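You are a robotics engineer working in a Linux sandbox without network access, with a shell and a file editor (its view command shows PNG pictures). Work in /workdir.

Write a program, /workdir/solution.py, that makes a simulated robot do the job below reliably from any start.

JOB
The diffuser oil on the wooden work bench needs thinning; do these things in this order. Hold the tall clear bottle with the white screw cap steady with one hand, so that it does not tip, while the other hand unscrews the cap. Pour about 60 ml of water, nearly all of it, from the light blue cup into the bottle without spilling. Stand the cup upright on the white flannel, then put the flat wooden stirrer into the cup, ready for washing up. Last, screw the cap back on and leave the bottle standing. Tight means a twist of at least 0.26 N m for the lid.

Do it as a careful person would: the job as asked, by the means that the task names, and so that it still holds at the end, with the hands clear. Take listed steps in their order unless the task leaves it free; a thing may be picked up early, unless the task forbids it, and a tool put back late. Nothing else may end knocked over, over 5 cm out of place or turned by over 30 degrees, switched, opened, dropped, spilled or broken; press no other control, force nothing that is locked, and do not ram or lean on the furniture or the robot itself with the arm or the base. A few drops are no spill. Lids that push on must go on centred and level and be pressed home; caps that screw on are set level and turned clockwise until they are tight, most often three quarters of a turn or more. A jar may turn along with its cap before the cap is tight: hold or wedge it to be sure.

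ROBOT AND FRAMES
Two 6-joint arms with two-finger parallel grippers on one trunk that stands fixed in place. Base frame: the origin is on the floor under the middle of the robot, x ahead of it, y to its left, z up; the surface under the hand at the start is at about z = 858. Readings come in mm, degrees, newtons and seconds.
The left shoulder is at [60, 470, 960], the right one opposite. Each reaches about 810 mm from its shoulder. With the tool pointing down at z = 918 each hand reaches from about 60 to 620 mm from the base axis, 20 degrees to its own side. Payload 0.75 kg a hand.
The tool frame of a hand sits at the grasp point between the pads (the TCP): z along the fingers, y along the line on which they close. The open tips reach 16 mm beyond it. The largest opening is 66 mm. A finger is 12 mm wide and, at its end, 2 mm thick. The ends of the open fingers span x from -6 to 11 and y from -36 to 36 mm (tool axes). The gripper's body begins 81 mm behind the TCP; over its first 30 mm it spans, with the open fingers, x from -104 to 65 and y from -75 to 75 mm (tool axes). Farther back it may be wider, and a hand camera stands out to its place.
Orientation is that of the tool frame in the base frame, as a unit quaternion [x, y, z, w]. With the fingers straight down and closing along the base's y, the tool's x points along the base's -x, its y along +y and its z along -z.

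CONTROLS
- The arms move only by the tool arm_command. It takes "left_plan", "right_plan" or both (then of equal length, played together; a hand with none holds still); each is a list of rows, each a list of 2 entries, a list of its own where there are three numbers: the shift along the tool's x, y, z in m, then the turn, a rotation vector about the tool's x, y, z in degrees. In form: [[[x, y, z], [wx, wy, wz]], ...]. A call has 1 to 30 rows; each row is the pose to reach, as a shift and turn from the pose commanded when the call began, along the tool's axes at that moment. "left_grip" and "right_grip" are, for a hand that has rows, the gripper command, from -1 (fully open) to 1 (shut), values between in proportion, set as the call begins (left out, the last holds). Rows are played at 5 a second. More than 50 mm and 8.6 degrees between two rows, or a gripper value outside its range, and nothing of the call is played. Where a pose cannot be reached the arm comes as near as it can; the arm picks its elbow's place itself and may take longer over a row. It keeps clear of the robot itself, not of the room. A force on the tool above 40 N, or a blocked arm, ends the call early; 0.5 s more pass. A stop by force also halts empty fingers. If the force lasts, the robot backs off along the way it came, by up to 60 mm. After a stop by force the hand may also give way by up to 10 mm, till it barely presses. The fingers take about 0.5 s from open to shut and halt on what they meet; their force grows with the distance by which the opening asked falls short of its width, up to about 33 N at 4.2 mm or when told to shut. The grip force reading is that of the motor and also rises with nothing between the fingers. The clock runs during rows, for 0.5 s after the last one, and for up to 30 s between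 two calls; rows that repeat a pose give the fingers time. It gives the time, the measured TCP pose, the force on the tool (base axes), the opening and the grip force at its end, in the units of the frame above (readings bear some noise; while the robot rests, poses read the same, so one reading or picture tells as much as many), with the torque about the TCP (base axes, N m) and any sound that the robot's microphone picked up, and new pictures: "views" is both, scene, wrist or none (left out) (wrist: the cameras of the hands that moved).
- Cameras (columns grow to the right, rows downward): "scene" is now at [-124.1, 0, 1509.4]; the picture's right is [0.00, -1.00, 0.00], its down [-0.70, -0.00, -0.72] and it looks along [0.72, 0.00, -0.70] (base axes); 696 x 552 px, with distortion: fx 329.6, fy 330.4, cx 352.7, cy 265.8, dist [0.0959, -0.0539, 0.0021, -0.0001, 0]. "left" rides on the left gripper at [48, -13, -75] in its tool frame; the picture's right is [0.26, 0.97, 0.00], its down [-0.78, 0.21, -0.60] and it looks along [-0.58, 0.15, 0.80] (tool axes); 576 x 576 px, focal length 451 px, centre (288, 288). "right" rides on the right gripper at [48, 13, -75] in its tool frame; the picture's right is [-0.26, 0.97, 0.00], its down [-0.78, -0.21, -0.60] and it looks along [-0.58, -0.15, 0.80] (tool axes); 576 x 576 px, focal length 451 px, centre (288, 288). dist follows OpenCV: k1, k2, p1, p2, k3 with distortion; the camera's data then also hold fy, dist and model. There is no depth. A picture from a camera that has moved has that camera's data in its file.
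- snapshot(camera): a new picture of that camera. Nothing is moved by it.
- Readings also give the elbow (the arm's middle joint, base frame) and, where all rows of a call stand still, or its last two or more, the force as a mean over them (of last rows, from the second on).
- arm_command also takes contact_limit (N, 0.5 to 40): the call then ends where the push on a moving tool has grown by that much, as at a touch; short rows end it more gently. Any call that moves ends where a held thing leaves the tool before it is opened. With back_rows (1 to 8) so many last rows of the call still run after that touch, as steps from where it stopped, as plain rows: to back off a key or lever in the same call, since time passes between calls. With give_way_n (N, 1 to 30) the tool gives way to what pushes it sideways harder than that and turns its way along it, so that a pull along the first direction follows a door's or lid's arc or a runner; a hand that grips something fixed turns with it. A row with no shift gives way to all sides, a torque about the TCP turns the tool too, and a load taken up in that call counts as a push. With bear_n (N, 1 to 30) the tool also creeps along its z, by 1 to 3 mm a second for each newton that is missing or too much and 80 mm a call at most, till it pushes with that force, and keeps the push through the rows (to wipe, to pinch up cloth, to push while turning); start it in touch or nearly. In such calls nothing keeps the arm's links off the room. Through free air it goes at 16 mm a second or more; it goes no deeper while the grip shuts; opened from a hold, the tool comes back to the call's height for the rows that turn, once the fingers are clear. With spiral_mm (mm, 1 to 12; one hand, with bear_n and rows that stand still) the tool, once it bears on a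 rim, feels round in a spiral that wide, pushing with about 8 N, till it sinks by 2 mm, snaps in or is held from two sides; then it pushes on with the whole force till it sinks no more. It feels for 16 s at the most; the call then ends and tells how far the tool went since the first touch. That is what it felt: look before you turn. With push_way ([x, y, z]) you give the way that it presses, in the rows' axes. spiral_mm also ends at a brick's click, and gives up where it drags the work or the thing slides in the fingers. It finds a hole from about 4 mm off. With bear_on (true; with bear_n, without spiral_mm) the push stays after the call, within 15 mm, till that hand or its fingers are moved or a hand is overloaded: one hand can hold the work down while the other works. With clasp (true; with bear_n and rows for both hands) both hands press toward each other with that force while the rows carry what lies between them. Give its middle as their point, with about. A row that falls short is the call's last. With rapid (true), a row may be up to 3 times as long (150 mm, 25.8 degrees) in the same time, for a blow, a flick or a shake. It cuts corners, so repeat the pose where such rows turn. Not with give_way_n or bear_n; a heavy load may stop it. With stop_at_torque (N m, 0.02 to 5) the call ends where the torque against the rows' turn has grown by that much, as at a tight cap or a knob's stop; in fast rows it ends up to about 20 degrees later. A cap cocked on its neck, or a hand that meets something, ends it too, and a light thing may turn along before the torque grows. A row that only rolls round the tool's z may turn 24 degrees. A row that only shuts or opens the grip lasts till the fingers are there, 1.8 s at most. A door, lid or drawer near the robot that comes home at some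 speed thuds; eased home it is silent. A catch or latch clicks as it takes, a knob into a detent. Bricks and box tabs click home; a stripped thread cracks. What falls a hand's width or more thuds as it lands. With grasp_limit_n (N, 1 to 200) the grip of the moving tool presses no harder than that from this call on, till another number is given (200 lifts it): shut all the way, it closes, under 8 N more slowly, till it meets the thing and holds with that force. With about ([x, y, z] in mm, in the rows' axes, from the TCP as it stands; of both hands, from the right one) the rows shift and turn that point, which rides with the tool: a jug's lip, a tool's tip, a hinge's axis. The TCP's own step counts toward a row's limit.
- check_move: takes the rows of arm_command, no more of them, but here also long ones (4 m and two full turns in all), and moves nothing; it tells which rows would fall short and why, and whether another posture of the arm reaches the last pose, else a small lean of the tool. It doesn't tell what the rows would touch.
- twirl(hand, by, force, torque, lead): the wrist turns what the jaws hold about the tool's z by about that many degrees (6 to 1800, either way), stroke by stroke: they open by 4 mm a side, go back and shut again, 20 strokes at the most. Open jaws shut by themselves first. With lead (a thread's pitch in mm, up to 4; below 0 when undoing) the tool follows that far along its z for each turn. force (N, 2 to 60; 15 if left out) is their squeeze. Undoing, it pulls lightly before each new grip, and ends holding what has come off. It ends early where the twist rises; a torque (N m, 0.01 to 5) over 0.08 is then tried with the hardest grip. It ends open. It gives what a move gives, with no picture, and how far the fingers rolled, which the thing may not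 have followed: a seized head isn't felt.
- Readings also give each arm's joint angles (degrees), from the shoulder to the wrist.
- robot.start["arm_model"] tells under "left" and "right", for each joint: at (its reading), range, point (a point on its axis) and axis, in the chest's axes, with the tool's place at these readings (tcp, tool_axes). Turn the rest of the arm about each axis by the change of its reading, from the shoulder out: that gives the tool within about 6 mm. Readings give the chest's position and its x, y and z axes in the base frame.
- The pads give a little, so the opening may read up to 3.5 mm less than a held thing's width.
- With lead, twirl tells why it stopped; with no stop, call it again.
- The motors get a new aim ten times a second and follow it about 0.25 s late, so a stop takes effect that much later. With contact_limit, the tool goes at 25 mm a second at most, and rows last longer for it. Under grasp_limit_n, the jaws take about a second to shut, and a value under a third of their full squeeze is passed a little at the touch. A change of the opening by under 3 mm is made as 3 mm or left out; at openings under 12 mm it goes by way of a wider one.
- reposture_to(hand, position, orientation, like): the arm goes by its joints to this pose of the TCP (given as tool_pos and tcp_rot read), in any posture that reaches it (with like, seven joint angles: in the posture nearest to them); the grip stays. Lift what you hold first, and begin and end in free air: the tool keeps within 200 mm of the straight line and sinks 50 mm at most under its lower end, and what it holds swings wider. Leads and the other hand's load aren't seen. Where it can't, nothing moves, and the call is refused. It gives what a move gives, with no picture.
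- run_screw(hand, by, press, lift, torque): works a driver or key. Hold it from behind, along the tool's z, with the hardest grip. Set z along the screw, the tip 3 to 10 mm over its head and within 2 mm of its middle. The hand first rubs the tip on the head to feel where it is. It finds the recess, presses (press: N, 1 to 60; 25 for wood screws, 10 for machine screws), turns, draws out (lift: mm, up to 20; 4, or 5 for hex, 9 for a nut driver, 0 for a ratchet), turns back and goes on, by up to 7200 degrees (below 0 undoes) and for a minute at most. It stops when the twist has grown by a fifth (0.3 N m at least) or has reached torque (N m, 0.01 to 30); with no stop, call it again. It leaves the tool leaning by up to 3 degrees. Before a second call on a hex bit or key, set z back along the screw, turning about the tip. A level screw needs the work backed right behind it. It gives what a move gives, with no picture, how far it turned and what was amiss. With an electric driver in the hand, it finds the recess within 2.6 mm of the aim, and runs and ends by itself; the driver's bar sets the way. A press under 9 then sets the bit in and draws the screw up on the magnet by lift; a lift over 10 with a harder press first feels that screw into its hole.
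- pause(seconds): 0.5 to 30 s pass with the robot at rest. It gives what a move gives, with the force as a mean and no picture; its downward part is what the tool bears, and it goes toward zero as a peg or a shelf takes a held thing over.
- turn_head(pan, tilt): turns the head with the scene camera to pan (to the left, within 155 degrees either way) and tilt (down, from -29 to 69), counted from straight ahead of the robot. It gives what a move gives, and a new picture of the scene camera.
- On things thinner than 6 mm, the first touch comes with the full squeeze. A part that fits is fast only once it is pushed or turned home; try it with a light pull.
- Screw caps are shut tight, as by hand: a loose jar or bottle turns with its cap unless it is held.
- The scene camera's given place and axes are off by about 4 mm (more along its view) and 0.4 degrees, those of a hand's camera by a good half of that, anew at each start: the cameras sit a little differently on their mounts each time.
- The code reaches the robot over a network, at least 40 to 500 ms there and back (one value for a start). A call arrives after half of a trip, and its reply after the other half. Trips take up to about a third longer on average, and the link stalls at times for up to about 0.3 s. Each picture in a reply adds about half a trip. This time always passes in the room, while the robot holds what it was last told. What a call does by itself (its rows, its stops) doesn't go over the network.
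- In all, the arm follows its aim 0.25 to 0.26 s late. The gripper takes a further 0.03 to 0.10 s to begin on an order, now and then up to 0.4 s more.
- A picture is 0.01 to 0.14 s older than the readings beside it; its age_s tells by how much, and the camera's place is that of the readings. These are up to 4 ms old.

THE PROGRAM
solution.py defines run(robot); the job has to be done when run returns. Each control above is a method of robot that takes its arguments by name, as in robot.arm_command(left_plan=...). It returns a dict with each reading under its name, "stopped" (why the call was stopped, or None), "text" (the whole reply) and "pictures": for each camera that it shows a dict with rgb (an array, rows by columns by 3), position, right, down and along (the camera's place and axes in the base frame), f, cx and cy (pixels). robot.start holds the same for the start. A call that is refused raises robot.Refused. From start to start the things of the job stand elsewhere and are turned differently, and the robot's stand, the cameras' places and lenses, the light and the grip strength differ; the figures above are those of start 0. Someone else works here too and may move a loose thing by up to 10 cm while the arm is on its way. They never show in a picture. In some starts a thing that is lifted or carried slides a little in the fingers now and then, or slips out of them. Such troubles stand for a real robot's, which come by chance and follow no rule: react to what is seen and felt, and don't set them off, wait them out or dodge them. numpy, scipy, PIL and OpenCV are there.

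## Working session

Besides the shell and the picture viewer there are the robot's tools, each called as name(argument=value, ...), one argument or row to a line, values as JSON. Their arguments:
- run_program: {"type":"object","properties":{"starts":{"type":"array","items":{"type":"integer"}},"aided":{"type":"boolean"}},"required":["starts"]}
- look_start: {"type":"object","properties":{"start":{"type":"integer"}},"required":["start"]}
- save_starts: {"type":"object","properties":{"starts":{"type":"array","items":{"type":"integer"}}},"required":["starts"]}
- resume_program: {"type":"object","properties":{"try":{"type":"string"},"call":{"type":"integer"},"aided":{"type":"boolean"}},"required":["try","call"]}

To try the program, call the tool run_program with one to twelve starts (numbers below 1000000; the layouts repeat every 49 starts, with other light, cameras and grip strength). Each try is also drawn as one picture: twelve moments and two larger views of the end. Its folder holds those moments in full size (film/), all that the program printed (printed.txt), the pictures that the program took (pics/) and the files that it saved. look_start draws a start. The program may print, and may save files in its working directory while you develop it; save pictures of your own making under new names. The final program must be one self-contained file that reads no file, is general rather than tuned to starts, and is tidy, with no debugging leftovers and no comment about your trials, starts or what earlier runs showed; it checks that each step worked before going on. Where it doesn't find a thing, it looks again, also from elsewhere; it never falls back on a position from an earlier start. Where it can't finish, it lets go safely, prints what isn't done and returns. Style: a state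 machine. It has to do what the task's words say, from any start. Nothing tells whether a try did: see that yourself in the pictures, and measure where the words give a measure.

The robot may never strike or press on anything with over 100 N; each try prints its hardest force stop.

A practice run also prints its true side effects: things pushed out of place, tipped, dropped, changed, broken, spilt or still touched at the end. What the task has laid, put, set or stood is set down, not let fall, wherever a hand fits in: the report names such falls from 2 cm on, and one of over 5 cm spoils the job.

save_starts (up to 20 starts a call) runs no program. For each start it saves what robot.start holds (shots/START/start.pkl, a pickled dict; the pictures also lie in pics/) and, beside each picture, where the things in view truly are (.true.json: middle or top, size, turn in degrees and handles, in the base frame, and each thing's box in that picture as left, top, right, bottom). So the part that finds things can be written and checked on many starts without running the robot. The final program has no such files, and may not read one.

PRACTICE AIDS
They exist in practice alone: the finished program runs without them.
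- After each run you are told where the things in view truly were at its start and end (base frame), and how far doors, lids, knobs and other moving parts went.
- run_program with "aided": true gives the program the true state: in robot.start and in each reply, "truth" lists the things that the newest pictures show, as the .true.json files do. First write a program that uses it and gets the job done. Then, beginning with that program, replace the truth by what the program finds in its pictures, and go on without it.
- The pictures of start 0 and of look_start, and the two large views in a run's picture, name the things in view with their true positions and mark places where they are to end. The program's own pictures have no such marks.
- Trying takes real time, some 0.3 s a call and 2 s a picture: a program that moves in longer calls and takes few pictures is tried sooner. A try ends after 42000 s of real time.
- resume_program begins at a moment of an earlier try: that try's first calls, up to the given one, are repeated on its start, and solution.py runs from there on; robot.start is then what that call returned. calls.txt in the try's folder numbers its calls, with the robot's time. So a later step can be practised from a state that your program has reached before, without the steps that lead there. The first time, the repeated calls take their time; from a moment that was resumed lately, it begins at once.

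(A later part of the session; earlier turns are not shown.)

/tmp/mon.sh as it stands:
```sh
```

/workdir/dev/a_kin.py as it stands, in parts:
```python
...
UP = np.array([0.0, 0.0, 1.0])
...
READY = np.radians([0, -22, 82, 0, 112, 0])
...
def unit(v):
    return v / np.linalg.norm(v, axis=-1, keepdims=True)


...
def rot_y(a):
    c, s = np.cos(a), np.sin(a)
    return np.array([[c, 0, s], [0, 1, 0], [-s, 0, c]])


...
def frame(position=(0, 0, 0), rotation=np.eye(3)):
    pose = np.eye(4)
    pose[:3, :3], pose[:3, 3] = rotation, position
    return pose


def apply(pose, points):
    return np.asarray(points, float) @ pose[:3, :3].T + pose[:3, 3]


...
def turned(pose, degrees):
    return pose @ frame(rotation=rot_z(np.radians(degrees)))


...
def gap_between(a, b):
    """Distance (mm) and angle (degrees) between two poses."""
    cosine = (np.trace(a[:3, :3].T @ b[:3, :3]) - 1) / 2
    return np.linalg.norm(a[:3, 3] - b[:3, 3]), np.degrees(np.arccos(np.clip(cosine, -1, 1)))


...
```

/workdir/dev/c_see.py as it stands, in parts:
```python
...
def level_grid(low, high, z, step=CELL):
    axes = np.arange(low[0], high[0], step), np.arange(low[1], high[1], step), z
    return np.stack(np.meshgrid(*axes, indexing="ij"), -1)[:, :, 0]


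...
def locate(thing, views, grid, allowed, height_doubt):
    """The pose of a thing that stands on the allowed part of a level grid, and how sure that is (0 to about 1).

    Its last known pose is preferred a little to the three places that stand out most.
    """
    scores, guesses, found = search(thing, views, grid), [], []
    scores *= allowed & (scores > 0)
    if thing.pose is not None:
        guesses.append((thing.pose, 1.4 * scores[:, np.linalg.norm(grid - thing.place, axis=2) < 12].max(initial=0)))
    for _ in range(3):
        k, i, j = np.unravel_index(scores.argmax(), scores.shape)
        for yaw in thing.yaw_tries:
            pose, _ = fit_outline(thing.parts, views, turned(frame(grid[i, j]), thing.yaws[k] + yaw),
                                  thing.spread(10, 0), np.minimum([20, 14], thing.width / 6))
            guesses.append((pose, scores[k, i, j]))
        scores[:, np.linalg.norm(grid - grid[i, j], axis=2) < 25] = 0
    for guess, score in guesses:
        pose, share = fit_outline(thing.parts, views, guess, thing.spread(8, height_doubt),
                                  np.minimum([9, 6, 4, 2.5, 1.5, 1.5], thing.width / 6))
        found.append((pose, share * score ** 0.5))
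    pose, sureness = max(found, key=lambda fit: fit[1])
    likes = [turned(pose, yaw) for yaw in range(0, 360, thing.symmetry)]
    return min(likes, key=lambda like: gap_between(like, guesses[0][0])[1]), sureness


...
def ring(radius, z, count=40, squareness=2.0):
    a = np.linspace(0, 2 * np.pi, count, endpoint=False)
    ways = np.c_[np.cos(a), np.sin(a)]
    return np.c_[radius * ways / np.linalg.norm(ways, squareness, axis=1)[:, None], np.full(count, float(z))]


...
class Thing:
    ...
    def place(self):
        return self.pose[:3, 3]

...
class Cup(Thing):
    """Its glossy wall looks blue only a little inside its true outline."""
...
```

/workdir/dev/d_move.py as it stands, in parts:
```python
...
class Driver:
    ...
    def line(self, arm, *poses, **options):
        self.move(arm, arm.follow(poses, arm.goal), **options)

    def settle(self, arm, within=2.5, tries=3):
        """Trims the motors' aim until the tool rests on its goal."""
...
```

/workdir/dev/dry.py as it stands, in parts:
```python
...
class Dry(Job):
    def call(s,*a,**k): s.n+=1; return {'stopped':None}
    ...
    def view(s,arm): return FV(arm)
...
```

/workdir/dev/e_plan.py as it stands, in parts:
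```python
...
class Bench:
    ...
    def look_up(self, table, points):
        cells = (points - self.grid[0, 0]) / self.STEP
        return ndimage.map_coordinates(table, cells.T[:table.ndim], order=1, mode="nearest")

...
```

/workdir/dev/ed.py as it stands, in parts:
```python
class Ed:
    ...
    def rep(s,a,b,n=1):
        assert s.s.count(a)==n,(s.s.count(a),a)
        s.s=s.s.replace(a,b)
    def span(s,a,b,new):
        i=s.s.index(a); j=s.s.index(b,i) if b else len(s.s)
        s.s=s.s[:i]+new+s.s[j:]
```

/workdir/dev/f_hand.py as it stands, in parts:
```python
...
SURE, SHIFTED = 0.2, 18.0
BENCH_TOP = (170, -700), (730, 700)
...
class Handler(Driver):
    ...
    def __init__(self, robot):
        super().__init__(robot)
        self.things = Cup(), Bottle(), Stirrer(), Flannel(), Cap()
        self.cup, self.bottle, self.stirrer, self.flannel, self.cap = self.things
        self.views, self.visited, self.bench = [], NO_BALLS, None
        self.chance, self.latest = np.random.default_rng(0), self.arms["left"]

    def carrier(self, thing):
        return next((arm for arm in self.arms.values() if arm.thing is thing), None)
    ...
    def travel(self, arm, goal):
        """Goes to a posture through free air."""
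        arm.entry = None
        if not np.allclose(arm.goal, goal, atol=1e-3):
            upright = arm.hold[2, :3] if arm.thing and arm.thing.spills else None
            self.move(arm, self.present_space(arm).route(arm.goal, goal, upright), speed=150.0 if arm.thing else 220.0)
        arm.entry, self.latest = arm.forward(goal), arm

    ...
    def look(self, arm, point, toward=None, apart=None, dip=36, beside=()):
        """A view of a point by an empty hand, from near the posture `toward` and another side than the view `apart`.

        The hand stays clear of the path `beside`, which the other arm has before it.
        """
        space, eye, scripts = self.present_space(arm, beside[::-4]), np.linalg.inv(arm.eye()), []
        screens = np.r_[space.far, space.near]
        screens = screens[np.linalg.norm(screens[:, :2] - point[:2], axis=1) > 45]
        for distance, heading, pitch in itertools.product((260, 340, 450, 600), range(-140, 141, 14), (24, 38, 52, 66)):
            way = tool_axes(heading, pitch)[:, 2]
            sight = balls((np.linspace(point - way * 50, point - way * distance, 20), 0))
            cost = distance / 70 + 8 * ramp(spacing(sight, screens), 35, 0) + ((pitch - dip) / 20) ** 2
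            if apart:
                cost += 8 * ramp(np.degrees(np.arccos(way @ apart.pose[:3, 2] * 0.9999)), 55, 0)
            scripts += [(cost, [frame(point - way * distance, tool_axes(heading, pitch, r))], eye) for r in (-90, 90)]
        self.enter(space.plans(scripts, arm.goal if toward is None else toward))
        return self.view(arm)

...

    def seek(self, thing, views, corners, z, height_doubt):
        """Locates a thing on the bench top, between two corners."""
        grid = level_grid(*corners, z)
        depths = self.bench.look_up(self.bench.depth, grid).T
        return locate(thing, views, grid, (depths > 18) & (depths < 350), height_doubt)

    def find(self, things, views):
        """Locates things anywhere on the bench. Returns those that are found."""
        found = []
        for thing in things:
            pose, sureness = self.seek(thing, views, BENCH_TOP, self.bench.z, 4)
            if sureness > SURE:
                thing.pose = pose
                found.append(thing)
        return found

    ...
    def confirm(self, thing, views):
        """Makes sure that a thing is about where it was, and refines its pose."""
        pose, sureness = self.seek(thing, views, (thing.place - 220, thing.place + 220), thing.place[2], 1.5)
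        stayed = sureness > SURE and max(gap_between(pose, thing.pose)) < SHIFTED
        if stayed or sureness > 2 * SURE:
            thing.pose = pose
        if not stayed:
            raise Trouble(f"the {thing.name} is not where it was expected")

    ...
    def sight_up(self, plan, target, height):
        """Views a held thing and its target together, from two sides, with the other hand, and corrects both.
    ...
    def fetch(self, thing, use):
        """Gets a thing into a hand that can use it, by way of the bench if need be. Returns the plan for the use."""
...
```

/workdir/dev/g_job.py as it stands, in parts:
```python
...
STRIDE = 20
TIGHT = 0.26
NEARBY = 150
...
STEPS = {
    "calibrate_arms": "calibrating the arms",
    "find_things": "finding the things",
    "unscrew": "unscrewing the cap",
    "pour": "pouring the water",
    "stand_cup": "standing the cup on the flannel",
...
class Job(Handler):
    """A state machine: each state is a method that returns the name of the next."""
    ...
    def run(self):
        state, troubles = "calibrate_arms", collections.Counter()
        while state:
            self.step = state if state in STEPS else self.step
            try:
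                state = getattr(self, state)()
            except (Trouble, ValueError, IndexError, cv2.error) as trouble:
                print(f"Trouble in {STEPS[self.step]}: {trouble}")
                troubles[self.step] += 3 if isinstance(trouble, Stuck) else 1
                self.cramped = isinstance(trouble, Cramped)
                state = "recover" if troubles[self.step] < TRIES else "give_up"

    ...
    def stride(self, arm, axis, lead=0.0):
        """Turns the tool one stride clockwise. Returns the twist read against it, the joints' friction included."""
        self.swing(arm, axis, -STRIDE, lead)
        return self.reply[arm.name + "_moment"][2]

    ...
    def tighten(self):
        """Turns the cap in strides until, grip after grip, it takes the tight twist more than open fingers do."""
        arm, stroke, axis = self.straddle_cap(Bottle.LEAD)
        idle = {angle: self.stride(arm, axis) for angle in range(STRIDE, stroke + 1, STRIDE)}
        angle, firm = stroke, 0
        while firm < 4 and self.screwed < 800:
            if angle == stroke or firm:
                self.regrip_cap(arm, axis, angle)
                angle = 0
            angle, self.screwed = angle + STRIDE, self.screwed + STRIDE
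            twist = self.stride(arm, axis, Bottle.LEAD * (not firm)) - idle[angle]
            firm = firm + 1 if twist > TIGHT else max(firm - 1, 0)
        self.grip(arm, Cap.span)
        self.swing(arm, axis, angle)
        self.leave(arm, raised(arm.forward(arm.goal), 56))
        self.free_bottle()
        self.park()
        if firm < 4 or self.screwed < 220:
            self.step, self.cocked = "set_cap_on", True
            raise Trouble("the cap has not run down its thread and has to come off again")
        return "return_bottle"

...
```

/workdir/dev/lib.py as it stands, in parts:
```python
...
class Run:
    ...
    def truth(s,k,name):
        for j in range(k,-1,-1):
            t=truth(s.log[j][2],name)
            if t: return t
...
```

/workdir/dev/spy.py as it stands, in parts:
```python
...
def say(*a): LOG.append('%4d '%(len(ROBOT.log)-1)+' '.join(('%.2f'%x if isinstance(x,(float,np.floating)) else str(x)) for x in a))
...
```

View /workdir/m.png

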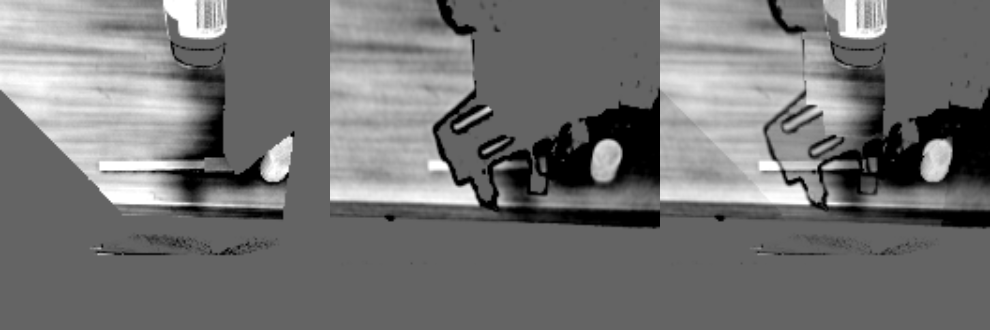

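```bash
cd /workdir/dev; python3 - <<'E'
from ed import Ed
with Ed('c_see.py') as e:
    e.rep("1.4 * scores","1.7 * scores")
with Ed('f_hand.py') as e:
    e.span('    def seek(','    def find(','''    def seek(self, thing, views, grid, height_doubt, allowed=True):
        """Locates a thing on the part of a level grid that lies on the bench top."""
        depths = self.bench.look_up(self.bench.depth, grid).T
        return locate(thing, views, grid, allowed & (depths > 28) & (depths < 350), height_doubt)

''')
    e.rep("self.seek(thing, views, BENCH_TOP, self.bench.z, 4)","self.seek(thing, views, level_grid(*BENCH_TOP, self.bench.z), 4)")
    e.span('''        pose, sureness = self.seek(thing, views, (thing.place - 220''','''        if stayed or''','''        grid = level_grid(thing.place - 220, thing.place + 220, thing.place[2])
        pose, sureness = self.seek(thing, views, grid, 1.5, np.linalg.norm(grid - thing.place, axis=2) < 125)
        distance, angle = gap_between(pose, thing.pose)
        stayed = sureness > SURE and max(distance, angle * thing.flat) < SHIFTED
''')
    e.rep('''        self.chance, self.latest = np.random.default_rng(0), self.arms["left"]
''','''        self.chance, self.latest = np.random.default_rng(0), self.arms["left"]
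        self.whim = np.zeros(3)
''')
    e.rep('''        The hand stays clear of the path `beside`, which the other arm has before it.
''','''        The hand stays clear of the path `beside`, which the other arm has before it.
        The `whim` favours one way of looking, so that a step that is tried again gets other pictures.
''')
    e.rep('''            if apart:
''','''            cost -= way @ self.whim
            if apart:
''')
with Ed('g_job.py') as e:
    e.rep('''            self.step = state if state in STEPS else self.step
''','''            self.step = state if state in STEPS else self.step
            self.whim = self.chance.normal(0, 3, 3) * (troubles[self.step] > 1)
''')
    e.rep('''        idle = {angle: self.stride(arm, axis) for angle in range(STRIDE, stroke + 1, STRIDE)}''',
          '''        idle = max(LEAST_FRICTION, *[self.stride(arm, axis) for _ in range(stroke // STRIDE)])''')
    e.rep(" - idle[angle]"," - idle")
    e.rep("TIGHT = 0.26","TIGHT, LEAST_FRICTION = 0.26, 0.2")
E
python3 dry.py "[0]" "[3,4]"
cat > pourexp.py <<'E'
import os
SETS=eval(open('/workdir/dev/sets.txt').read())
for IDX in range(99):
    try: os.mkdir('/workdir/dev/lock/%d'%IDX); break
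    except FileExistsError: pass
    except OSError:
        IDX=int(abs(hash(str(ROBOT.start['left_force'])))); break
PAR=SETS[IDX%len(SETS)]; say('PAR',IDX,PAR)
def pouring_stance(mouth, heading, lip, tilt):
    ahead = np.interp(tilt, [0, 30, 48, 60, 72], [-45, -24, PAR['a0'], PAR['a0'], PAR['a1']])
    above = (PAR['gap'] + np.clip((ahead + 15) * np.tan(np.radians(86.4 - max(tilt, 30))), 0, 30)
             + np.interp(tilt, [0, 40, 52], [23-PAR['gap'], 7-PAR['gap'], 0]))
    return (turned(frame(mouth), heading) @ frame((ahead, 0, above), rot_y(np.radians(tilt)))
            @ turned(frame((-Cup.RIM, 0, -Cup.HEIGHT)), -lip))
def _lip(J,arm,r):
    P=arm.load_pose; c=truth(r,'beaker'); b=truth(r,'oil bottle'); m=np.array([*b['centre'][:2],b['foot_top_z'][1]])
    h=unit(P[:3,2]*[1,1,0]); t=np.radians(c['tilt']); ax=h*np.sin(t)+UP*np.cos(t); dn=h*np.cos(t)-UP*np.sin(t)
    lip=np.array(c['centre'])+ax*42.5+dn*33.1-m
    say('LIP',c['tilt'],b['tilt'],np.round([lip@h,lip@np.cross(UP,h),lip[2]],1),'hd %.0f'%np.degrees(np.arctan2(h[1],h[0]))); return lip
def _looks(J,arm,qs):
    for q in qs:
        J.travel(arm,q); J.view(arm); say('SPOT')
def _pour(self):
    plan = self.fetch(self.cup, self.pouring)
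    arm = plan.arm
    self.travel(arm, plan.path[0])
    qs=[]; v=None
    for _ in range(2):
        v=self.look(arm.other,self.bottle.place+UP*30,apart=v,dip=60,beside=plan.path); qs.append(arm.other.goal); say('SPOT')
    self.travel(arm.other, READY)
    self.line(arm, *[stance @ arm.hold for stance in plan.stances[1:4]], speed=80.0, spin=18.0)
    stances = self.sight_up(plan, self.bottle, 190)
    true=_lip(self,arm,self.reply); P=arm.load_pose; h=unit(P[:3,2]*[1,1,0])
    est=apply(P,ring(33.1,85,360)); est=est[est[:,2].argmin()]-self.bottle.place-UP*213
    say('ERR',true-est); stances=frame(est-true)@stances
    self.line(arm, *stances[3:5] @ arm.hold, speed=30.0, spin=8.0)
    self.settle(arm, 1.5)
    _lip(self,arm,self.robot.snapshot(camera=arm.other.name))
    self.line(arm, *stances[5:] @ arm.hold, speed=80.0, spin=PAR['spin'])
    _lip(self,arm,self.robot.snapshot(camera=arm.other.name))
    self.call("pause", seconds=1.5)
    _lip(self,arm,self.robot.snapshot(camera=arm.other.name))
    self.line(arm, *stances[-2::-1] @ arm.hold, speed=120.0, spin=36.0)
    _looks(self,arm.other,qs[::-1])
    return None
Job.pour=_pour
E
cat > sets.txt <<'E'
[dict(a0=2,a1=0,gap=3,spin=8),dict(a0=0,a1=-4,gap=3,spin=8),dict(a0=0,a1=-4,gap=1,spin=8),dict(a0=-2,a1=-4,gap=2,spin=16),
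 dict(a0=2,a1=-2,gap=1,spin=4.5),dict(a0=-5,a1=-7,gap=1,spin=12),dict(a0=2,a1=0,gap=0.5,spin=8),dict(a0=4,a1=-3,gap=2,spin=11)]
E
rm -rf lock; mkdir -m 777 lock; echo "{'fix':'pourexp.py','cap':1500}" > par.txt; ./mk.sh main.py; (nohup bash /tmp/mon.sh > /tmp/mon.txt 2>&1 &)
```

```text
ok    3/0   4s sim362 l:bot l:cup r:cup r:sti r:cap l:bot 
ok    4/0   4s sim320 r:bot l:cup l:sti l:cap r:bot 
```

run_program(
  starts=[4,53,102,151,200,249,298,347],
  aided=true,
)

```text
start 4: the program ran to its end; ended at 300 s after 110 calls; force stops 0; side effects: beaker is still touched; picture: runs/033_start4/film.png
truly, at the start (base frame, mm): diffuser oil bottle middle [461.0, 115.0, 967.0], turned 58.0 degrees; soaking beaker middle [403.0, 487.0, 903.0], turned 9.0 degrees; face flannel middle [355.0, -95.0, 863.0], its own corners [[280.0, -9.0, 863.0], [269.0, -166.0, 863.0], [426.0, -179.0, 863.0], [436.0, -22.0, 863.0]], 100% lying open; wooden stirrer middle [413.0, 269.0, 863.0], turned -138.0 degrees; stud press lever middle [586.0, -231.0, 1088.0], turned to -0.0 degrees (shut 0.0, open 32.0); make-up brush middle [564.0, 532.0, 867.0], turned -80.0 degrees; lid middle [461.0, 115.0, 1062.0], turned 58.0 degrees; rechargeable battery middle [574.0, 384.0, 871.0], turned -92.0 degrees; hot towel cabinet door middle [673.0, -479.0, 992.0], turned to 0.0 degrees (shut 0.0, open 88.0); face flannel middle [558.0, -590.0, 863.0], its own corners [[481.0, -533.0, 863.0], [476.0, -631.0, 863.0], [634.0, -644.0, 863.0], [638.0, -546.0, 863.0]], 100% lying open; rechargeable battery middle [573.0, 356.0, 871.0], turned -92.0 degrees; rechargeable battery middle [572.0, 324.0, 871.0], turned -92.0 degrees; battery tray middle [572.0, 340.0, 866.0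], turned -92.0 degrees; leather tab middle [521.0, -268.0, 865.0], turned -104.0 degrees; rechargeable battery middle [571.0, 294.0, 871.0], turned -92.0 degrees; spare brush head middle [563.0, 658.0, 868.0], turned -102.0 degrees
truly, at the end (base frame, mm): diffuser oil bottle middle [461.0, 116.0, 967.0], turned 70.0 degrees; soaking beaker middle [353.0, 78.0, 1116.0], turned -86.0 degrees; face flannel middle [355.0, -95.0, 863.0], its own corners [[280.0, -9.0, 863.0], [269.0, -166.0, 863.0], [426.0, -179.0, 863.0], [436.0, -22.0, 863.0]], 100% lying open; wooden stirrer middle [413.0, 269.0, 863.0], turned -138.0 degrees; electric toothbrush middle [594.0, 99.0, 968.0], turned -92.0 degrees; label roll middle [558.0, -60.0, 875.0], turned -92.0 degrees; laundry tag middle [636.0, 18.0, 861.0], turned -99.0 degrees; leather tab middle [524.0, -168.0, 865.0], turned -84.0 degrees; laundry tag middle [558.0, 211.0, 861.0], turned -87.0 degrees; stud press lever middle [586.0, -231.0, 1088.0], turned to -0.0 degrees (shut 0.0, open 32.0); lid middle [724.0, 95.0, 909.0], turned -92.0 degrees; body butter jar middle [724.0, 95.0, 885.0], turned -92.0 degrees; stud press ram middle [652.0, -233.0, 977.0], slid to 0.0 (shut 0.0, open 37.0); rechargeable battery middle [571.0, 294.0, 871.0], turned -92.0 degrees; leather tab middle [521.0, -268.0, 865.0], turned -104.0 degrees; lid middle [295.0, 355.0, 875.0], turned 128.0 degrees
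truly, parts that move: stud press lever turns from 0 (shut) to 32 (open) degrees: -0 at the start, -0 to -0 on the way, -0 at the end; hot towel cabinet door turns from 0 (shut) to 88 (open) degrees: 0 at the start, 0 to 0 on the way, 0 at the end; stud press ram slides from 0 (shut) to 37 (open) mm: 0 at the start, 0 to 0 on the way, 0 at the end; hot towel cabinet switch slides from 0 (shut) to 14 (open) mm: 0 at the start, 0 to 0 on the way, 0 at the end; electric toothbrush power button slides from 0 (shut) to 3 (open) mm: -0 at the start, -0 to -0 on the way, -0 at the end; battery tester test button slides from 0 (shut) to 3 (open) mm: -0 at the start, -0 to -0 on the way, -0 at the end; label printer print button slides from 0 (shut) to 3 (open) mm: -0 at the start, -0 to -0 on the way, -0 at the end; battery charger switch slides from 0 (shut) to 14 (open) mm: 0 at the start, 0 to 0 on the way, 0 at the end

start 53: the program ran to its end; ended at 313 s after 111 calls; force stops 0; side effects: beaker is still touched; picture: runs/033_start53/film.png
truly, at the start (base frame, mm): diffuser oil bottle middle [461.0, 115.0, 974.0], turned 58.0 degrees; soaking beaker middle [403.0, 487.0, 910.0], turned 9.0 degrees; face flannel middle [355.0, -95.0, 870.0], its own corners [[280.0, -9.0, 870.0], [269.0, -166.0, 870.0], [426.0, -179.0, 870.0], [436.0, -22.0, 870.0]], 100% lying open; wooden stirrer middle [413.0, 269.0, 870.0], turned -138.0 degrees; stud press lever middle [586.0, -231.0, 1095.0], turned to -0.0 degrees (shut 0.0, open 32.0); make-up brush middle [564.0, 532.0, 874.0], turned -80.0 degrees; lid middle [461.0, 115.0, 1069.0], turned 58.0 degrees; rechargeable battery middle [574.0, 384.0, 878.0], turned -92.0 degrees; face flannel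 middle [558.0, -590.0, 870.0], its own corners [[481.0, -533.0, 870.0], [476.0, -631.0, 870.0], [634.0, -644.0, 870.0], [638.0, -546.0, 870.0]], 100% lying open; hot towel cabinet door middle [673.0, -479.0, 998.0], turned to 0.0 degrees (shut 0.0, open 88.0); rechargeable battery middle [573.0, 356.0, 878.0], turned -92.0 degrees; battery tray middle [572.0, 340.0, 873.0], turned -92.0 degrees; rechargeable battery middle [572.0, 324.0, 878.0], turned -92.0 degrees; leather tab middle [521.0, -268.0, 872.0], turned -104.0 degrees; rechargeable battery middle [571.0, 294.0, 878.0], turned -92.0 degrees; spare brush head middle [563.0, 658.0, 875.0], turned -102.0 degrees
truly, at the end (base frame, mm): diffuser oil bottle middle [461.0, 115.0, 974.0], turned 68.0 degrees; soaking beaker middle [352.0, 76.0, 1122.0], turned -85.0 degrees; face flannel middle [355.0, -95.0, 870.0], its own corners [[280.0, -9.0, 870.0], [269.0, -166.0, 870.0], [426.0, -179.0, 870.0], [436.0, -22.0, 870.0]], 100% lying open; wooden stirrer middle [413.0, 269.0, 870.0], turned -138.0 degrees; electric toothbrush power button middle [579.0, 100.0, 967.0], slid to -0.0 (shut 0.0, open 3.0); electric toothbrush middle [594.0, 99.0, 975.0], turned -92.0 degrees; label roll middle [558.0, -60.0, 882.0], turned -92.0 degrees; laundry tag middle [636.0, 18.0, 868.0], turned -99.0 degrees; leather tab middle [524.0, -168.0, 872.0], turned -84.0 degrees; laundry tag middle [558.0, 211.0, 868.0], turned -87.0 degrees; stud press lever middle [586.0, -231.0, 1095.0], turned to -0.0 degrees (shut 0.0, open 32.0); lid middle [724.0, 95.0, 916.0], turned -92.0 degrees; body butter jar middle [724.0, 95.0, 892.0], turned -92.0 degrees; stud press ram middle [652.0, -233.0, 984.0], slid to 0.0 (shut 0.0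, open 37.0); rechargeable battery middle [571.0, 294.0, 878.0], turned -92.0 degrees; leather tab middle [521.0, -268.0, 872.0], turned -104.0 degrees
truly, parts that move: stud press lever turns from 0 (shut) to 32 (open) degrees: -0 at the start, -0 to -0 on the way, -0 at the end; hot towel cabinet door turns from 0 (shut) to 88 (open) degrees: 0 at the start, 0 to 0 on the way, 0 at the end; stud press ram slides from 0 (shut) to 37 (open) mm: 0 at the start, 0 to 0 on the way, 0 at the end; hot towel cabinet switch slides from 0 (shut) to 14 (open) mm: 0 at the start, 0 to 0 on the way, 0 at the end; electric toothbrush power button slides from 0 (shut) to 3 (open) mm: -0 at the start, -0 to -0 on the way, -0 at the end; battery tester test button slides from 0 (shut) to 3 (open) mm: -0 at the start, -0 to -0 on the way, -0 at the end; label printer print button slides from 0 (shut) to 3 (open) mm: -0 at the start, -0 to -0 on the way, -0 at the end; label printer roll cover turns from 0 (shut) to 100 (open) degrees: -0 at the start, -0 to -0 on the way, -0 at the end

start 102: the program ran to its end; ended at 294 s after 111 calls; force stops 0; side effects: beaker is still touched; picture: runs/033_start102/film.png
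truly, at the start (base frame, mm): diffuser oil bottle middle [461.0, 115.0, 973.0], turned 58.0 degrees; soaking beaker middle [403.0, 487.0, 909.0], turned 9.0 degrees; face flannel middle [355.0, -95.0, 870.0], its own corners [[280.0, -9.0, 870.0], [269.0, -166.0, 870.0], [426.0, -179.0, 870.0], [436.0, -22.0, 869.0]], 100% lying open; wooden stirrer middle [413.0, 269.0, 869.0], turned -138.0 degrees; stud press lever middle [586.0, -231.0, 1094.0], turned to -0.0 degrees (shut 0.0, open 32.0); make-up brush middle [564.0, 532.0, 874.0], turned -80.0 degrees; lid middle [461.0, 115.0, 1068.0], turned 58.0 degrees; rechargeable battery middle [574.0, 384.0, 878.0], turned -92.0 degrees; face flannel middle [558.0, -590.0, 870.0], its own corners [[481.0, -533.0, 870.0], [476.0, -631.0, 870.0], [634.0, -644.0, 870.0], [638.0, -546.0, 870.0]], 100% lying open; hot towel cabinet door middle [673.0, -479.0, 998.0], turned to 0.0 degrees (shut 0.0, open 88.0); rechargeable battery middle [573.0, 356.0, 878.0], turned -92.0 degrees; battery tray middle [572.0, 340.0, 873.0], turned -92.0 degrees; rechargeable battery middle [572.0, 324.0, 878.0], turned -92.0 degrees; leather tab middle [521.0, -268.0, 871.0], turned -104.0 degrees; rechargeable battery middle [571.0, 294.0, 878.0], turned -92.0 degrees; spare brush head middle [563.0, 658.0, 874.0], turned -102.0 degrees
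truly, at the end (base frame, mm): diffuser oil bottle middle [461.0, 116.0, 973.0], turned 67.0 degrees; soaking beaker middle [349.0, 78.0, 1124.0], turned -89.0 degrees; face flannel middle [355.0, -95.0, 870.0], its own corners [[280.0, -9.0, 870.0], [269.0, -166.0, 870.0], [426.0, -179.0, 870.0], [436.0, -22.0, 869.0]], 100% lying open; wooden stirrer middle [413.0, 269.0, 869.0], turned -138.0 degrees; label roll middle [558.0, -60.0, 882.0], turned -92.0 degrees; stud press lever middle [586.0, -231.0, 1094.0], turned to -0.0 degrees (shut 0.0, open 32.0); electric toothbrush middle [594.0, 99.0, 974.0], turned -92.0 degrees; leather tab middle [524.0, -168.0, 871.0], turned -84.0 degrees; laundry tag middle [636.0, 18.0, 867.0], turned -99.0 degrees; stud press ram middle [652.0, -233.0, 984.0], slid to 0.0 (shut 0.0, open 37.0); laundry tag middle [558.0, 211.0, 867.0], turned -87.0 degrees; leather tab middle [521.0, -268.0, 871.0], turned -104.0 degrees; lid middle [294.0, 358.0, 882.0], turned 114.0 degrees; lid middle [724.0, 95.0, 915.0], turned -92.0 degrees; rechargeable battery middle [571.0, 294.0, 878.0], turned -92.0 degrees; body butter jar middle [724.0, 95.0, 891.0], turned -92.0 degrees
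truly, parts that move: stud press lever turns from 0 (shut) to 32 (open) degrees: -0 at the start, -0 to -0 on the way, -0 at the end; hot towel cabinet door turns from 0 (shut) to 88 (open) degrees: 0 at the start, 0 to 0 on the way, 0 at the end; stud press ram slides from 0 (shut) to 37 (open) mm: 0 at the start, 0 to 0 on the way, 0 at the end; hot towel cabinet switch slides from 0 (shut) to 14 (open) mm: 0 at the start, 0 to 0 on the way, 0 at the end; electric toothbrush power button slides from 0 (shut) to 3 (open) mm: -0 at the start, -0 to -0 on the way, -0 at the end; battery tester test button slides from 0 (shut) to 3 (open) mm: -0 at the start, -0 to -0 on the way, -0 at the end; label printer print button slides from 0 (shut) to 3 (open) mm: -0 at the start, -0 to -0 on the way, -0 at the end; label printer roll cover turns from 0 (shut) to 100 (open) degrees: -0 at the start, -0 to -0 on the way, -0 at the end

start 151: the program ran to its end; ended at 305 s after 110 calls; force stops 0; side effects: beaker is still touched; picture: runs/033_start151/film.png
truly, at the start (base frame, mm): diffuser oil bottle middle [461.0, 115.0, 975.0], turned 58.0 degrees; soaking beaker middle [403.0, 487.0, 911.0], turned 9.0 degrees; face flannel middle [355.0, -95.0, 871.0], its own corners [[280.0, -9.0, 871.0], [269.0, -166.0, 871.0], [426.0, -179.0, 871.0], [436.0, -22.0, 871.0]], 100% lying open; wooden stirrer middle [413.0, 269.0, 871.0], turned -138.0 degrees; stud press lever middle [586.0, -231.0, 1096.0], turned to -0.0 degrees (shut 0.0, open 32.0); make-up brush middle [564.0, 532.0, 875.0], turned -80.0 degrees; lid middle [461.0, 115.0, 1070.0], turned 58.0 degrees; rechargeable battery middle [574.0, 384.0, 879.0], turned -92.0 degrees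; face flannel middle [558.0, -590.0, 871.0], its own corners [[481.0, -533.0, 871.0], [476.0, -631.0, 871.0], [634.0, -644.0, 871.0], [638.0, -546.0, 871.0]], 100% lying open; hot towel cabinet door middle [673.0, -479.0, 999.0], turned to 0.0 degrees (shut 0.0, open 88.0); rechargeable battery middle [573.0, 356.0, 879.0], turned -92.0 degrees; battery tray middle [572.0, 340.0, 874.0], turned -92.0 degrees; rechargeable battery middle [572.0, 324.0, 879.0], turned -92.0 degrees; leather tab middle [521.0, -268.0, 873.0], turned -104.0 degrees; rechargeable battery middle [571.0, 294.0, 879.0], turned -92.0 degrees; spare brush head middle [563.0, 658.0, 876.0], turned -102.0 degrees
truly, at the end (base frame, mm): diffuser oil bottle middle [459.0, 117.0, 975.0], turned 69.0 degrees; soaking beaker middle [351.0, 79.0, 1123.0], turned -71.0 degrees; face flannel middle [355.0, -95.0, 871.0], its own corners [[280.0, -9.0, 871.0], [269.0, -166.0, 871.0], [426.0, -179.0, 871.0], [436.0, -22.0, 871.0]], 100% lying open; wooden stirrer middle [413.0, 269.0, 871.0], turned -138.0 degrees; label roll middle [558.0, -60.0, 883.0], turned -92.0 degrees; electric toothbrush middle [594.0, 99.0, 976.0], turned -92.0 degrees; stud press lever middle [586.0, -231.0, 1096.0], turned to -0.0 degrees (shut 0.0, open 32.0); leather tab middle [524.0, -168.0, 873.0], turned -84.0 degrees; laundry tag middle [636.0, 18.0, 868.0], turned -99.0 degrees; stud press ram middle [652.0, -233.0, 985.0], slid to 0.0 (shut 0.0, open 37.0); laundry tag middle [558.0, 211.0, 868.0], turned -87.0 degrees; leather tab middle [521.0, -268.0, 873.0], turned -104.0 degrees; lid middle [291.0, 362.0, 883.0], turned 129.0 degrees; lid middle [724.0, 95.0, 916.0], turned -92.0 degrees; rechargeable battery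 middle [571.0, 294.0, 879.0], turned -92.0 degrees; label printer print button middle [765.0, -103.0, 964.0], slid to -0.0 (shut 0.0, open 3.0)
truly, parts that move: stud press lever turns from 0 (shut) to 32 (open) degrees: -0 at the start, -0 to -0 on the way, -0 at the end; hot towel cabinet door turns from 0 (shut) to 88 (open) degrees: 0 at the start, 0 to 0 on the way, 0 at the end; stud press ram slides from 0 (shut) to 37 (open) mm: 0 at the start, 0 to 0 on the way, 0 at the end; hot towel cabinet switch slides from 0 (shut) to 14 (open) mm: 0 at the start, 0 to 0 on the way, 0 at the end; electric toothbrush power button slides from 0 (shut) to 3 (open) mm: -0 at the start, -0 to -0 on the way, -0 at the end; battery tester test button slides from 0 (shut) to 3 (open) mm: -0 at the start, -0 to -0 on the way, -0 at the end; label printer print button slides from 0 (shut) to 3 (open) mm: -0 at the start, -0 to -0 on the way, -0 at the end

start 200: the program ran to its end; ended at 283 s after 113 calls; force stops 0; side effects: beaker is still touched; picture: runs/033_start200/film.png
truly, at the start (base frame, mm): diffuser oil bottle middle [461.0, 115.0, 969.0], turned 58.0 degrees; soaking beaker middle [403.0, 487.0, 905.0], turned 9.0 degrees; face flannel middle [355.0, -95.0, 865.0], its own corners [[280.0, -9.0, 865.0], [269.0, -166.0, 865.0], [426.0, -179.0, 865.0], [436.0, -22.0, 865.0]], 100% lying open; wooden stirrer middle [413.0, 269.0, 865.0], turned -138.0 degrees; stud press lever middle [586.0, -231.0, 1090.0], turned to -0.0 degrees (shut 0.0, open 32.0); make-up brush middle [564.0, 532.0, 869.0], turned -80.0 degrees; lid middle [461.0, 115.0, 1064.0], turned 58.0 degrees; rechargeable battery middle [574.0, 384.0, 873.0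], turned -92.0 degrees; face flannel middle [558.0, -590.0, 865.0], its own corners [[481.0, -533.0, 865.0], [476.0, -631.0, 865.0], [634.0, -644.0, 865.0], [638.0, -546.0, 865.0]], 100% lying open; hot towel cabinet door middle [673.0, -479.0, 993.0], turned to 0.0 degrees (shut 0.0, open 88.0); rechargeable battery middle [573.0, 356.0, 873.0], turned -92.0 degrees; battery tray middle [572.0, 340.0, 868.0], turned -92.0 degrees; rechargeable battery middle [572.0, 324.0, 873.0], turned -92.0 degrees; leather tab middle [521.0, -268.0, 867.0], turned -104.0 degrees; rechargeable battery middle [571.0, 294.0, 873.0], turned -92.0 degrees; spare brush head middle [563.0, 658.0, 870.0], turned -102.0 degrees
truly, at the end (base frame, mm): diffuser oil bottle middle [461.0, 116.0, 969.0], turned 67.0 degrees; soaking beaker middle [352.0, 79.0, 1117.0], turned -71.0 degrees; face flannel middle [355.0, -95.0, 865.0], its own corners [[280.0, -9.0, 865.0], [269.0, -166.0, 865.0], [426.0, -179.0, 865.0], [436.0, -22.0, 865.0]], 100% lying open; wooden stirrer middle [413.0, 269.0, 865.0], turned -138.0 degrees; label roll middle [558.0, -60.0, 877.0], turned -92.0 degrees; stud press lever middle [586.0, -231.0, 1090.0], turned to -0.0 degrees (shut 0.0, open 32.0); electric toothbrush middle [594.0, 99.0, 970.0], turned -92.0 degrees; leather tab middle [524.0, -168.0, 867.0], turned -84.0 degrees; laundry tag middle [636.0, 18.0, 863.0], turned -99.0 degrees; stud press ram middle [652.0, -233.0, 979.0], slid to 0.0 (shut 0.0, open 37.0); laundry tag middle [558.0, 211.0, 863.0], turned -87.0 degrees; leather tab middle [521.0, -268.0, 867.0], turned -104.0 degrees; lid middle [291.0, 360.0, 877.0], turned 124.0 degrees; lid middle [724.0, 95.0, 911.0], turned -92.0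 degrees; rechargeable battery middle [571.0, 294.0, 873.0], turned -92.0 degrees; body butter jar middle [724.0, 95.0, 887.0], turned -92.0 degrees
truly, parts that move: stud press lever turns from 0 (shut) to 32 (open) degrees: -0 at the start, -0 to -0 on the way, -0 at the end; hot towel cabinet door turns from 0 (shut) to 88 (open) degrees: 0 at the start, 0 to 0 on the way, 0 at the end; stud press ram slides from 0 (shut) to 37 (open) mm: 0 at the start, 0 to 0 on the way, 0 at the end; hot towel cabinet switch slides from 0 (shut) to 14 (open) mm: 0 at the start, 0 to 0 on the way, 0 at the end; electric toothbrush power button slides from 0 (shut) to 3 (open) mm: -0 at the start, -0 to -0 on the way, -0 at the end; battery tester test button slides from 0 (shut) to 3 (open) mm: -0 at the start, -0 to -0 on the way, -0 at the end; label printer print button slides from 0 (shut) to 3 (open) mm: -0 at the start, -0 to -0 on the way, -0 at the end; label printer roll cover turns from 0 (shut) to 100 (open) degrees: -0 at the start, -0 to -0 on the way, -0 at the end

start 249: the program ran to its end; ended at 293 s after 112 calls; force stops 0; side effects: beaker is still touched; picture: runs/033_start249/film.png
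truly, at the start (base frame, mm): diffuser oil bottle middle [461.0, 115.0, 971.0], turned 58.0 degrees; soaking beaker middle [403.0, 487.0, 907.0], turned 9.0 degrees; face flannel middle [355.0, -95.0, 867.0], its own corners [[280.0, -9.0, 867.0], [269.0, -166.0, 867.0], [426.0, -179.0, 867.0], [436.0, -22.0, 867.0]], 100% lying open; wooden stirrer middle [413.0, 269.0, 867.0], turned -138.0 degrees; stud press lever middle [586.0, -231.0, 1092.0], turned to -0.0 degrees (shut 0.0, open 32.0); make-up brush middle [564.0, 532.0, 871.0], turned -80.0 degrees; lid middle [461.0, 115.0, 1066.0], turned 58.0 degrees; rechargeable battery middle [574.0, 384.0, 875.0], turned -92.0 degrees; face flannel middle [558.0, -590.0, 867.0], its own corners [[481.0, -533.0, 867.0], [476.0, -631.0, 867.0], [634.0, -644.0, 867.0], [638.0, -546.0, 867.0]], 100% lying open; hot towel cabinet door middle [673.0, -479.0, 995.0], turned to 0.0 degrees (shut 0.0, open 88.0); rechargeable battery middle [573.0, 356.0, 875.0], turned -92.0 degrees; battery tray middle [572.0, 340.0, 870.0], turned -92.0 degrees; rechargeable battery middle [572.0, 324.0, 875.0], turned -92.0 degrees; leather tab middle [521.0, -268.0, 869.0], turned -104.0 degrees; rechargeable battery middle [571.0, 294.0, 875.0], turned -92.0 degrees; spare brush head middle [563.0, 658.0, 871.0], turned -102.0 degrees
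truly, at the end (base frame, mm): diffuser oil bottle middle [462.0, 116.0, 971.0], turned 69.0 degrees; soaking beaker middle [353.0, 77.0, 1117.0], turned -86.0 degrees; face flannel middle [355.0, -95.0, 867.0], its own corners [[280.0, -9.0, 867.0], [269.0, -166.0, 867.0], [426.0, -179.0, 867.0], [436.0, -22.0, 867.0]], 100% lying open; wooden stirrer middle [413.0, 269.0, 867.0], turned -138.0 degrees; electric toothbrush power button middle [579.0, 100.0, 964.0], slid to -0.0 (shut 0.0, open 3.0); electric toothbrush middle [594.0, 99.0, 972.0], turned -92.0 degrees; label roll middle [558.0, -60.0, 879.0], turned -92.0 degrees; laundry tag middle [636.0, 18.0, 864.0], turned -99.0 degrees; leather tab middle [524.0, -168.0, 869.0], turned -84.0 degrees; laundry tag middle [558.0, 211.0, 864.0], turned -87.0 degrees; stud press lever middle [586.0, -231.0, 1092.0], turned to -0.0 degrees (shut 0.0, open 32.0); lid middle [724.0, 95.0, 912.0], turned -92.0 degrees; body butter jar middle [724.0, 95.0, 889.0], turned -92.0 degrees; stud press ram middle [652.0, -233.0, 981.0], slid to 0.0 (shut 0.0, open 37.0); rechargeable battery middle [571.0, 294.0, 875.0], turned -92.0 degrees; leather tab middle [521.0, -268.0, 869.0], turned -104.0 degrees
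truly, parts that move: stud press lever turns from 0 (shut) to 32 (open) degrees: -0 at the start, -0 to -0 on the way, -0 at the end; hot towel cabinet door turns from 0 (shut) to 88 (open) degrees: 0 at the start, 0 to 0 on the way, 0 at the end; stud press ram slides from 0 (shut) to 37 (open) mm: 0 at the start, 0 to 0 on the way, 0 at the end; hot towel cabinet switch slides from 0 (shut) to 14 (open) mm: 0 at the start, 0 to 0 on the way, 0 at the end; electric toothbrush power button slides from 0 (shut) to 3 (open) mm: -0 at the start, -0 to -0 on the way, -0 at the end; battery tester test button slides from 0 (shut) to 3 (open) mm: -0 at the start, -0 to -0 on the way, -0 at the end; label printer print button slides from 0 (shut) to 3 (open) mm: -0 at the start, -0 to -0 on the way, -0 at the end

start 298: the program ran to its end; ended at 291 s after 110 calls; force stops 0; side effects: beaker is still touched; picture: runs/033_start298/film.png
truly, at the start (base frame, mm): diffuser oil bottle middle [461.0, 115.0, 959.0], turned 58.0 degrees; soaking beaker middle [403.0, 487.0, 895.0], turned 9.0 degrees; face flannel middle [355.0, -95.0, 856.0], its own corners [[280.0, -9.0, 856.0], [269.0, -166.0, 856.0], [426.0, -179.0, 856.0], [436.0, -22.0, 856.0]], 100% lying open; wooden stirrer middle [413.0, 269.0, 856.0], turned -138.0 degrees; stud press lever middle [586.0, -231.0, 1080.0], turned to -0.0 degrees (shut 0.0, open 32.0); lid middle [461.0, 115.0, 1054.0], turned 58.0 degrees; make-up brush middle [564.0, 532.0, 860.0], turned -80.0 degrees; rechargeable battery middle [574.0, 384.0, 864.0], turned -92.0 degrees; hot towel cabinet door middle [673.0, -479.0, 984.0], turned to 0.0 degrees (shut 0.0, open 88.0); face flannel middle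 [558.0, -590.0, 856.0], its own corners [[481.0, -533.0, 856.0], [476.0, -631.0, 856.0], [634.0, -644.0, 856.0], [638.0, -546.0, 856.0]], 100% lying open; rechargeable battery middle [573.0, 356.0, 864.0], turned -92.0 degrees; rechargeable battery middle [572.0, 324.0, 864.0], turned -92.0 degrees; battery tray middle [572.0, 340.0, 859.0], turned -92.0 degrees; leather tab middle [521.0, -268.0, 857.0], turned -104.0 degrees; rechargeable battery middle [571.0, 294.0, 864.0], turned -92.0 degrees; spare brush head middle [563.0, 658.0, 860.0], turned -102.0 degrees
truly, at the end (base frame, mm): diffuser oil bottle middle [461.0, 117.0, 959.0], turned 67.0 degrees; soaking beaker middle [351.0, 78.0, 1108.0], turned -71.0 degrees; face flannel middle [355.0, -95.0, 856.0], its own corners [[280.0, -9.0, 856.0], [269.0, -166.0, 856.0], [426.0, -179.0, 856.0], [436.0, -22.0, 856.0]], 100% lying open; wooden stirrer middle [413.0, 269.0, 856.0], turned -138.0 degrees; electric toothbrush power button middle [579.0, 100.0, 953.0], slid to -0.0 (shut 0.0, open 3.0); electric toothbrush middle [594.0, 99.0, 960.0], turned -92.0 degrees; label roll middle [558.0, -60.0, 868.0], turned -92.0 degrees; laundry tag middle [636.0, 18.0, 853.0], turned -99.0 degrees; leather tab middle [524.0, -168.0, 857.0], turned -84.0 degrees; laundry tag middle [558.0, 211.0, 853.0], turned -87.0 degrees; stud press lever middle [586.0, -231.0, 1080.0], turned to -0.0 degrees (shut 0.0, open 32.0); lid middle [724.0, 95.0, 901.0], turned -92.0 degrees; body butter jar middle [724.0, 95.0, 877.0], turned -92.0 degrees; stud press ram middle [652.0, -233.0, 970.0], slid to 0.0 (shut 0.0, open 37.0); leather tab middle [521.0, -268.0, 857.0], turned -104.0 degrees; rechargeable battery middle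 [571.0, 294.0, 864.0], turned -92.0 degrees
truly, parts that move: stud press lever turns from 0 (shut) to 32 (open) degrees: -0 at the start, -0 to -0 on the way, -0 at the end; hot towel cabinet door turns from 0 (shut) to 88 (open) degrees: 0 at the start, 0 to 0 on the way, 0 at the end; stud press ram slides from 0 (shut) to 37 (open) mm: 0 at the start, 0 to 0 on the way, 0 at the end; hot towel cabinet switch slides from 0 (shut) to 14 (open) mm: 0 at the start, 0 to 0 on the way, 0 at the end; electric toothbrush power button slides from 0 (shut) to 3 (open) mm: -0 at the start, -0 to -0 on the way, -0 at the end; battery tester test button slides from 0 (shut) to 3 (open) mm: -0 at the start, -0 to -0 on the way, -0 at the end; label printer print button slides from 0 (shut) to 3 (open) mm: -0 at the start, -0 to -0 on the way, -0 at the end

start 347: the program ran to its end; ended at 317 s after 110 calls; force stops 0; side effects: beaker is still touched; picture: runs/033_start347/film.png
truly, at the start (base frame, mm): diffuser oil bottle middle [461.0, 115.0, 971.0], turned 58.0 degrees; soaking beaker middle [403.0, 487.0, 907.0], turned 9.0 degrees; face flannel middle [355.0, -95.0, 867.0], its own corners [[280.0, -9.0, 867.0], [269.0, -166.0, 867.0], [426.0, -179.0, 867.0], [436.0, -22.0, 867.0]], 100% lying open; wooden stirrer middle [413.0, 269.0, 867.0], turned -138.0 degrees; stud press lever middle [586.0, -231.0, 1092.0], turned to -0.0 degrees (shut 0.0, open 32.0); make-up brush middle [564.0, 532.0, 871.0], turned -80.0 degrees; lid middle [461.0, 115.0, 1066.0], turned 58.0 degrees; rechargeable battery middle [574.0, 384.0, 875.0], turned -92.0 degrees; face flannel middle [558.0, -590.0, 867.0], its own corners [[481.0, -533.0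, 867.0], [476.0, -631.0, 867.0], [634.0, -644.0, 867.0], [638.0, -546.0, 867.0]], 100% lying open; hot towel cabinet door middle [673.0, -479.0, 995.0], turned to 0.0 degrees (shut 0.0, open 88.0); rechargeable battery middle [573.0, 356.0, 875.0], turned -92.0 degrees; battery tray middle [572.0, 340.0, 870.0], turned -92.0 degrees; rechargeable battery middle [572.0, 324.0, 875.0], turned -92.0 degrees; leather tab middle [521.0, -268.0, 869.0], turned -104.0 degrees; rechargeable battery middle [571.0, 294.0, 875.0], turned -92.0 degrees; spare brush head middle [563.0, 658.0, 872.0], turned -102.0 degrees
truly, at the end (base frame, mm): diffuser oil bottle middle [460.0, 117.0, 971.0], turned 67.0 degrees; soaking beaker middle [348.0, 81.0, 1119.0], turned -89.0 degrees; face flannel middle [355.0, -95.0, 867.0], its own corners [[280.0, -9.0, 867.0], [269.0, -166.0, 867.0], [426.0, -179.0, 867.0], [436.0, -22.0, 867.0]], 100% lying open; wooden stirrer middle [413.0, 269.0, 867.0], turned -138.0 degrees; electric toothbrush power button middle [579.0, 100.0, 964.0], slid to -0.0 (shut 0.0, open 3.0); electric toothbrush middle [594.0, 99.0, 972.0], turned -92.0 degrees; label roll middle [558.0, -60.0, 879.0], turned -92.0 degrees; laundry tag middle [636.0, 18.0, 864.0], turned -99.0 degrees; leather tab middle [524.0, -168.0, 869.0], turned -84.0 degrees; laundry tag middle [558.0, 211.0, 864.0], turned -87.0 degrees; stud press lever middle [586.0, -231.0, 1092.0], turned to -0.0 degrees (shut 0.0, open 32.0); lid middle [724.0, 95.0, 912.0], turned -92.0 degrees; body butter jar middle [724.0, 95.0, 889.0], turned -92.0 degrees; stud press ram middle [652.0, -233.0, 981.0], slid to 0.0 (shut 0.0, open 37.0); leather tab middle [521.0, -268.0, 869.0], turned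 -104.0 degrees; rechargeable battery middle [571.0, 294.0, 875.0], turned -92.0 degrees
truly, parts that move: stud press lever turns from 0 (shut) to 32 (open) degrees: -0 at the start, -0 to -0 on the way, -0 at the end; hot towel cabinet door turns from 0 (shut) to 88 (open) degrees: 0 at the start, 0 to 0 on the way, 0 at the end; stud press ram slides from 0 (shut) to 37 (open) mm: 0 at the start, 0 to 0 on the way, 0 at the end; hot towel cabinet switch slides from 0 (shut) to 14 (open) mm: 0 at the start, 0 to 0 on the way, 0 at the end; electric toothbrush power button slides from 0 (shut) to 3 (open) mm: -0 at the start, -0 to -0 on the way, -0 at the end; battery tester test button slides from 0 (shut) to 3 (open) mm: -0 at the start, -0 to -0 on the way, -0 at the end; label printer print button slides from 0 (shut) to 3 (open) mm: -0 at the start, -0 to -0 on the way, -0 at the end; label printer roll cover turns from 0 (shut) to 100 (open) degrees: -0 at the start, -0 to -0 on the way, -0 at the end
```

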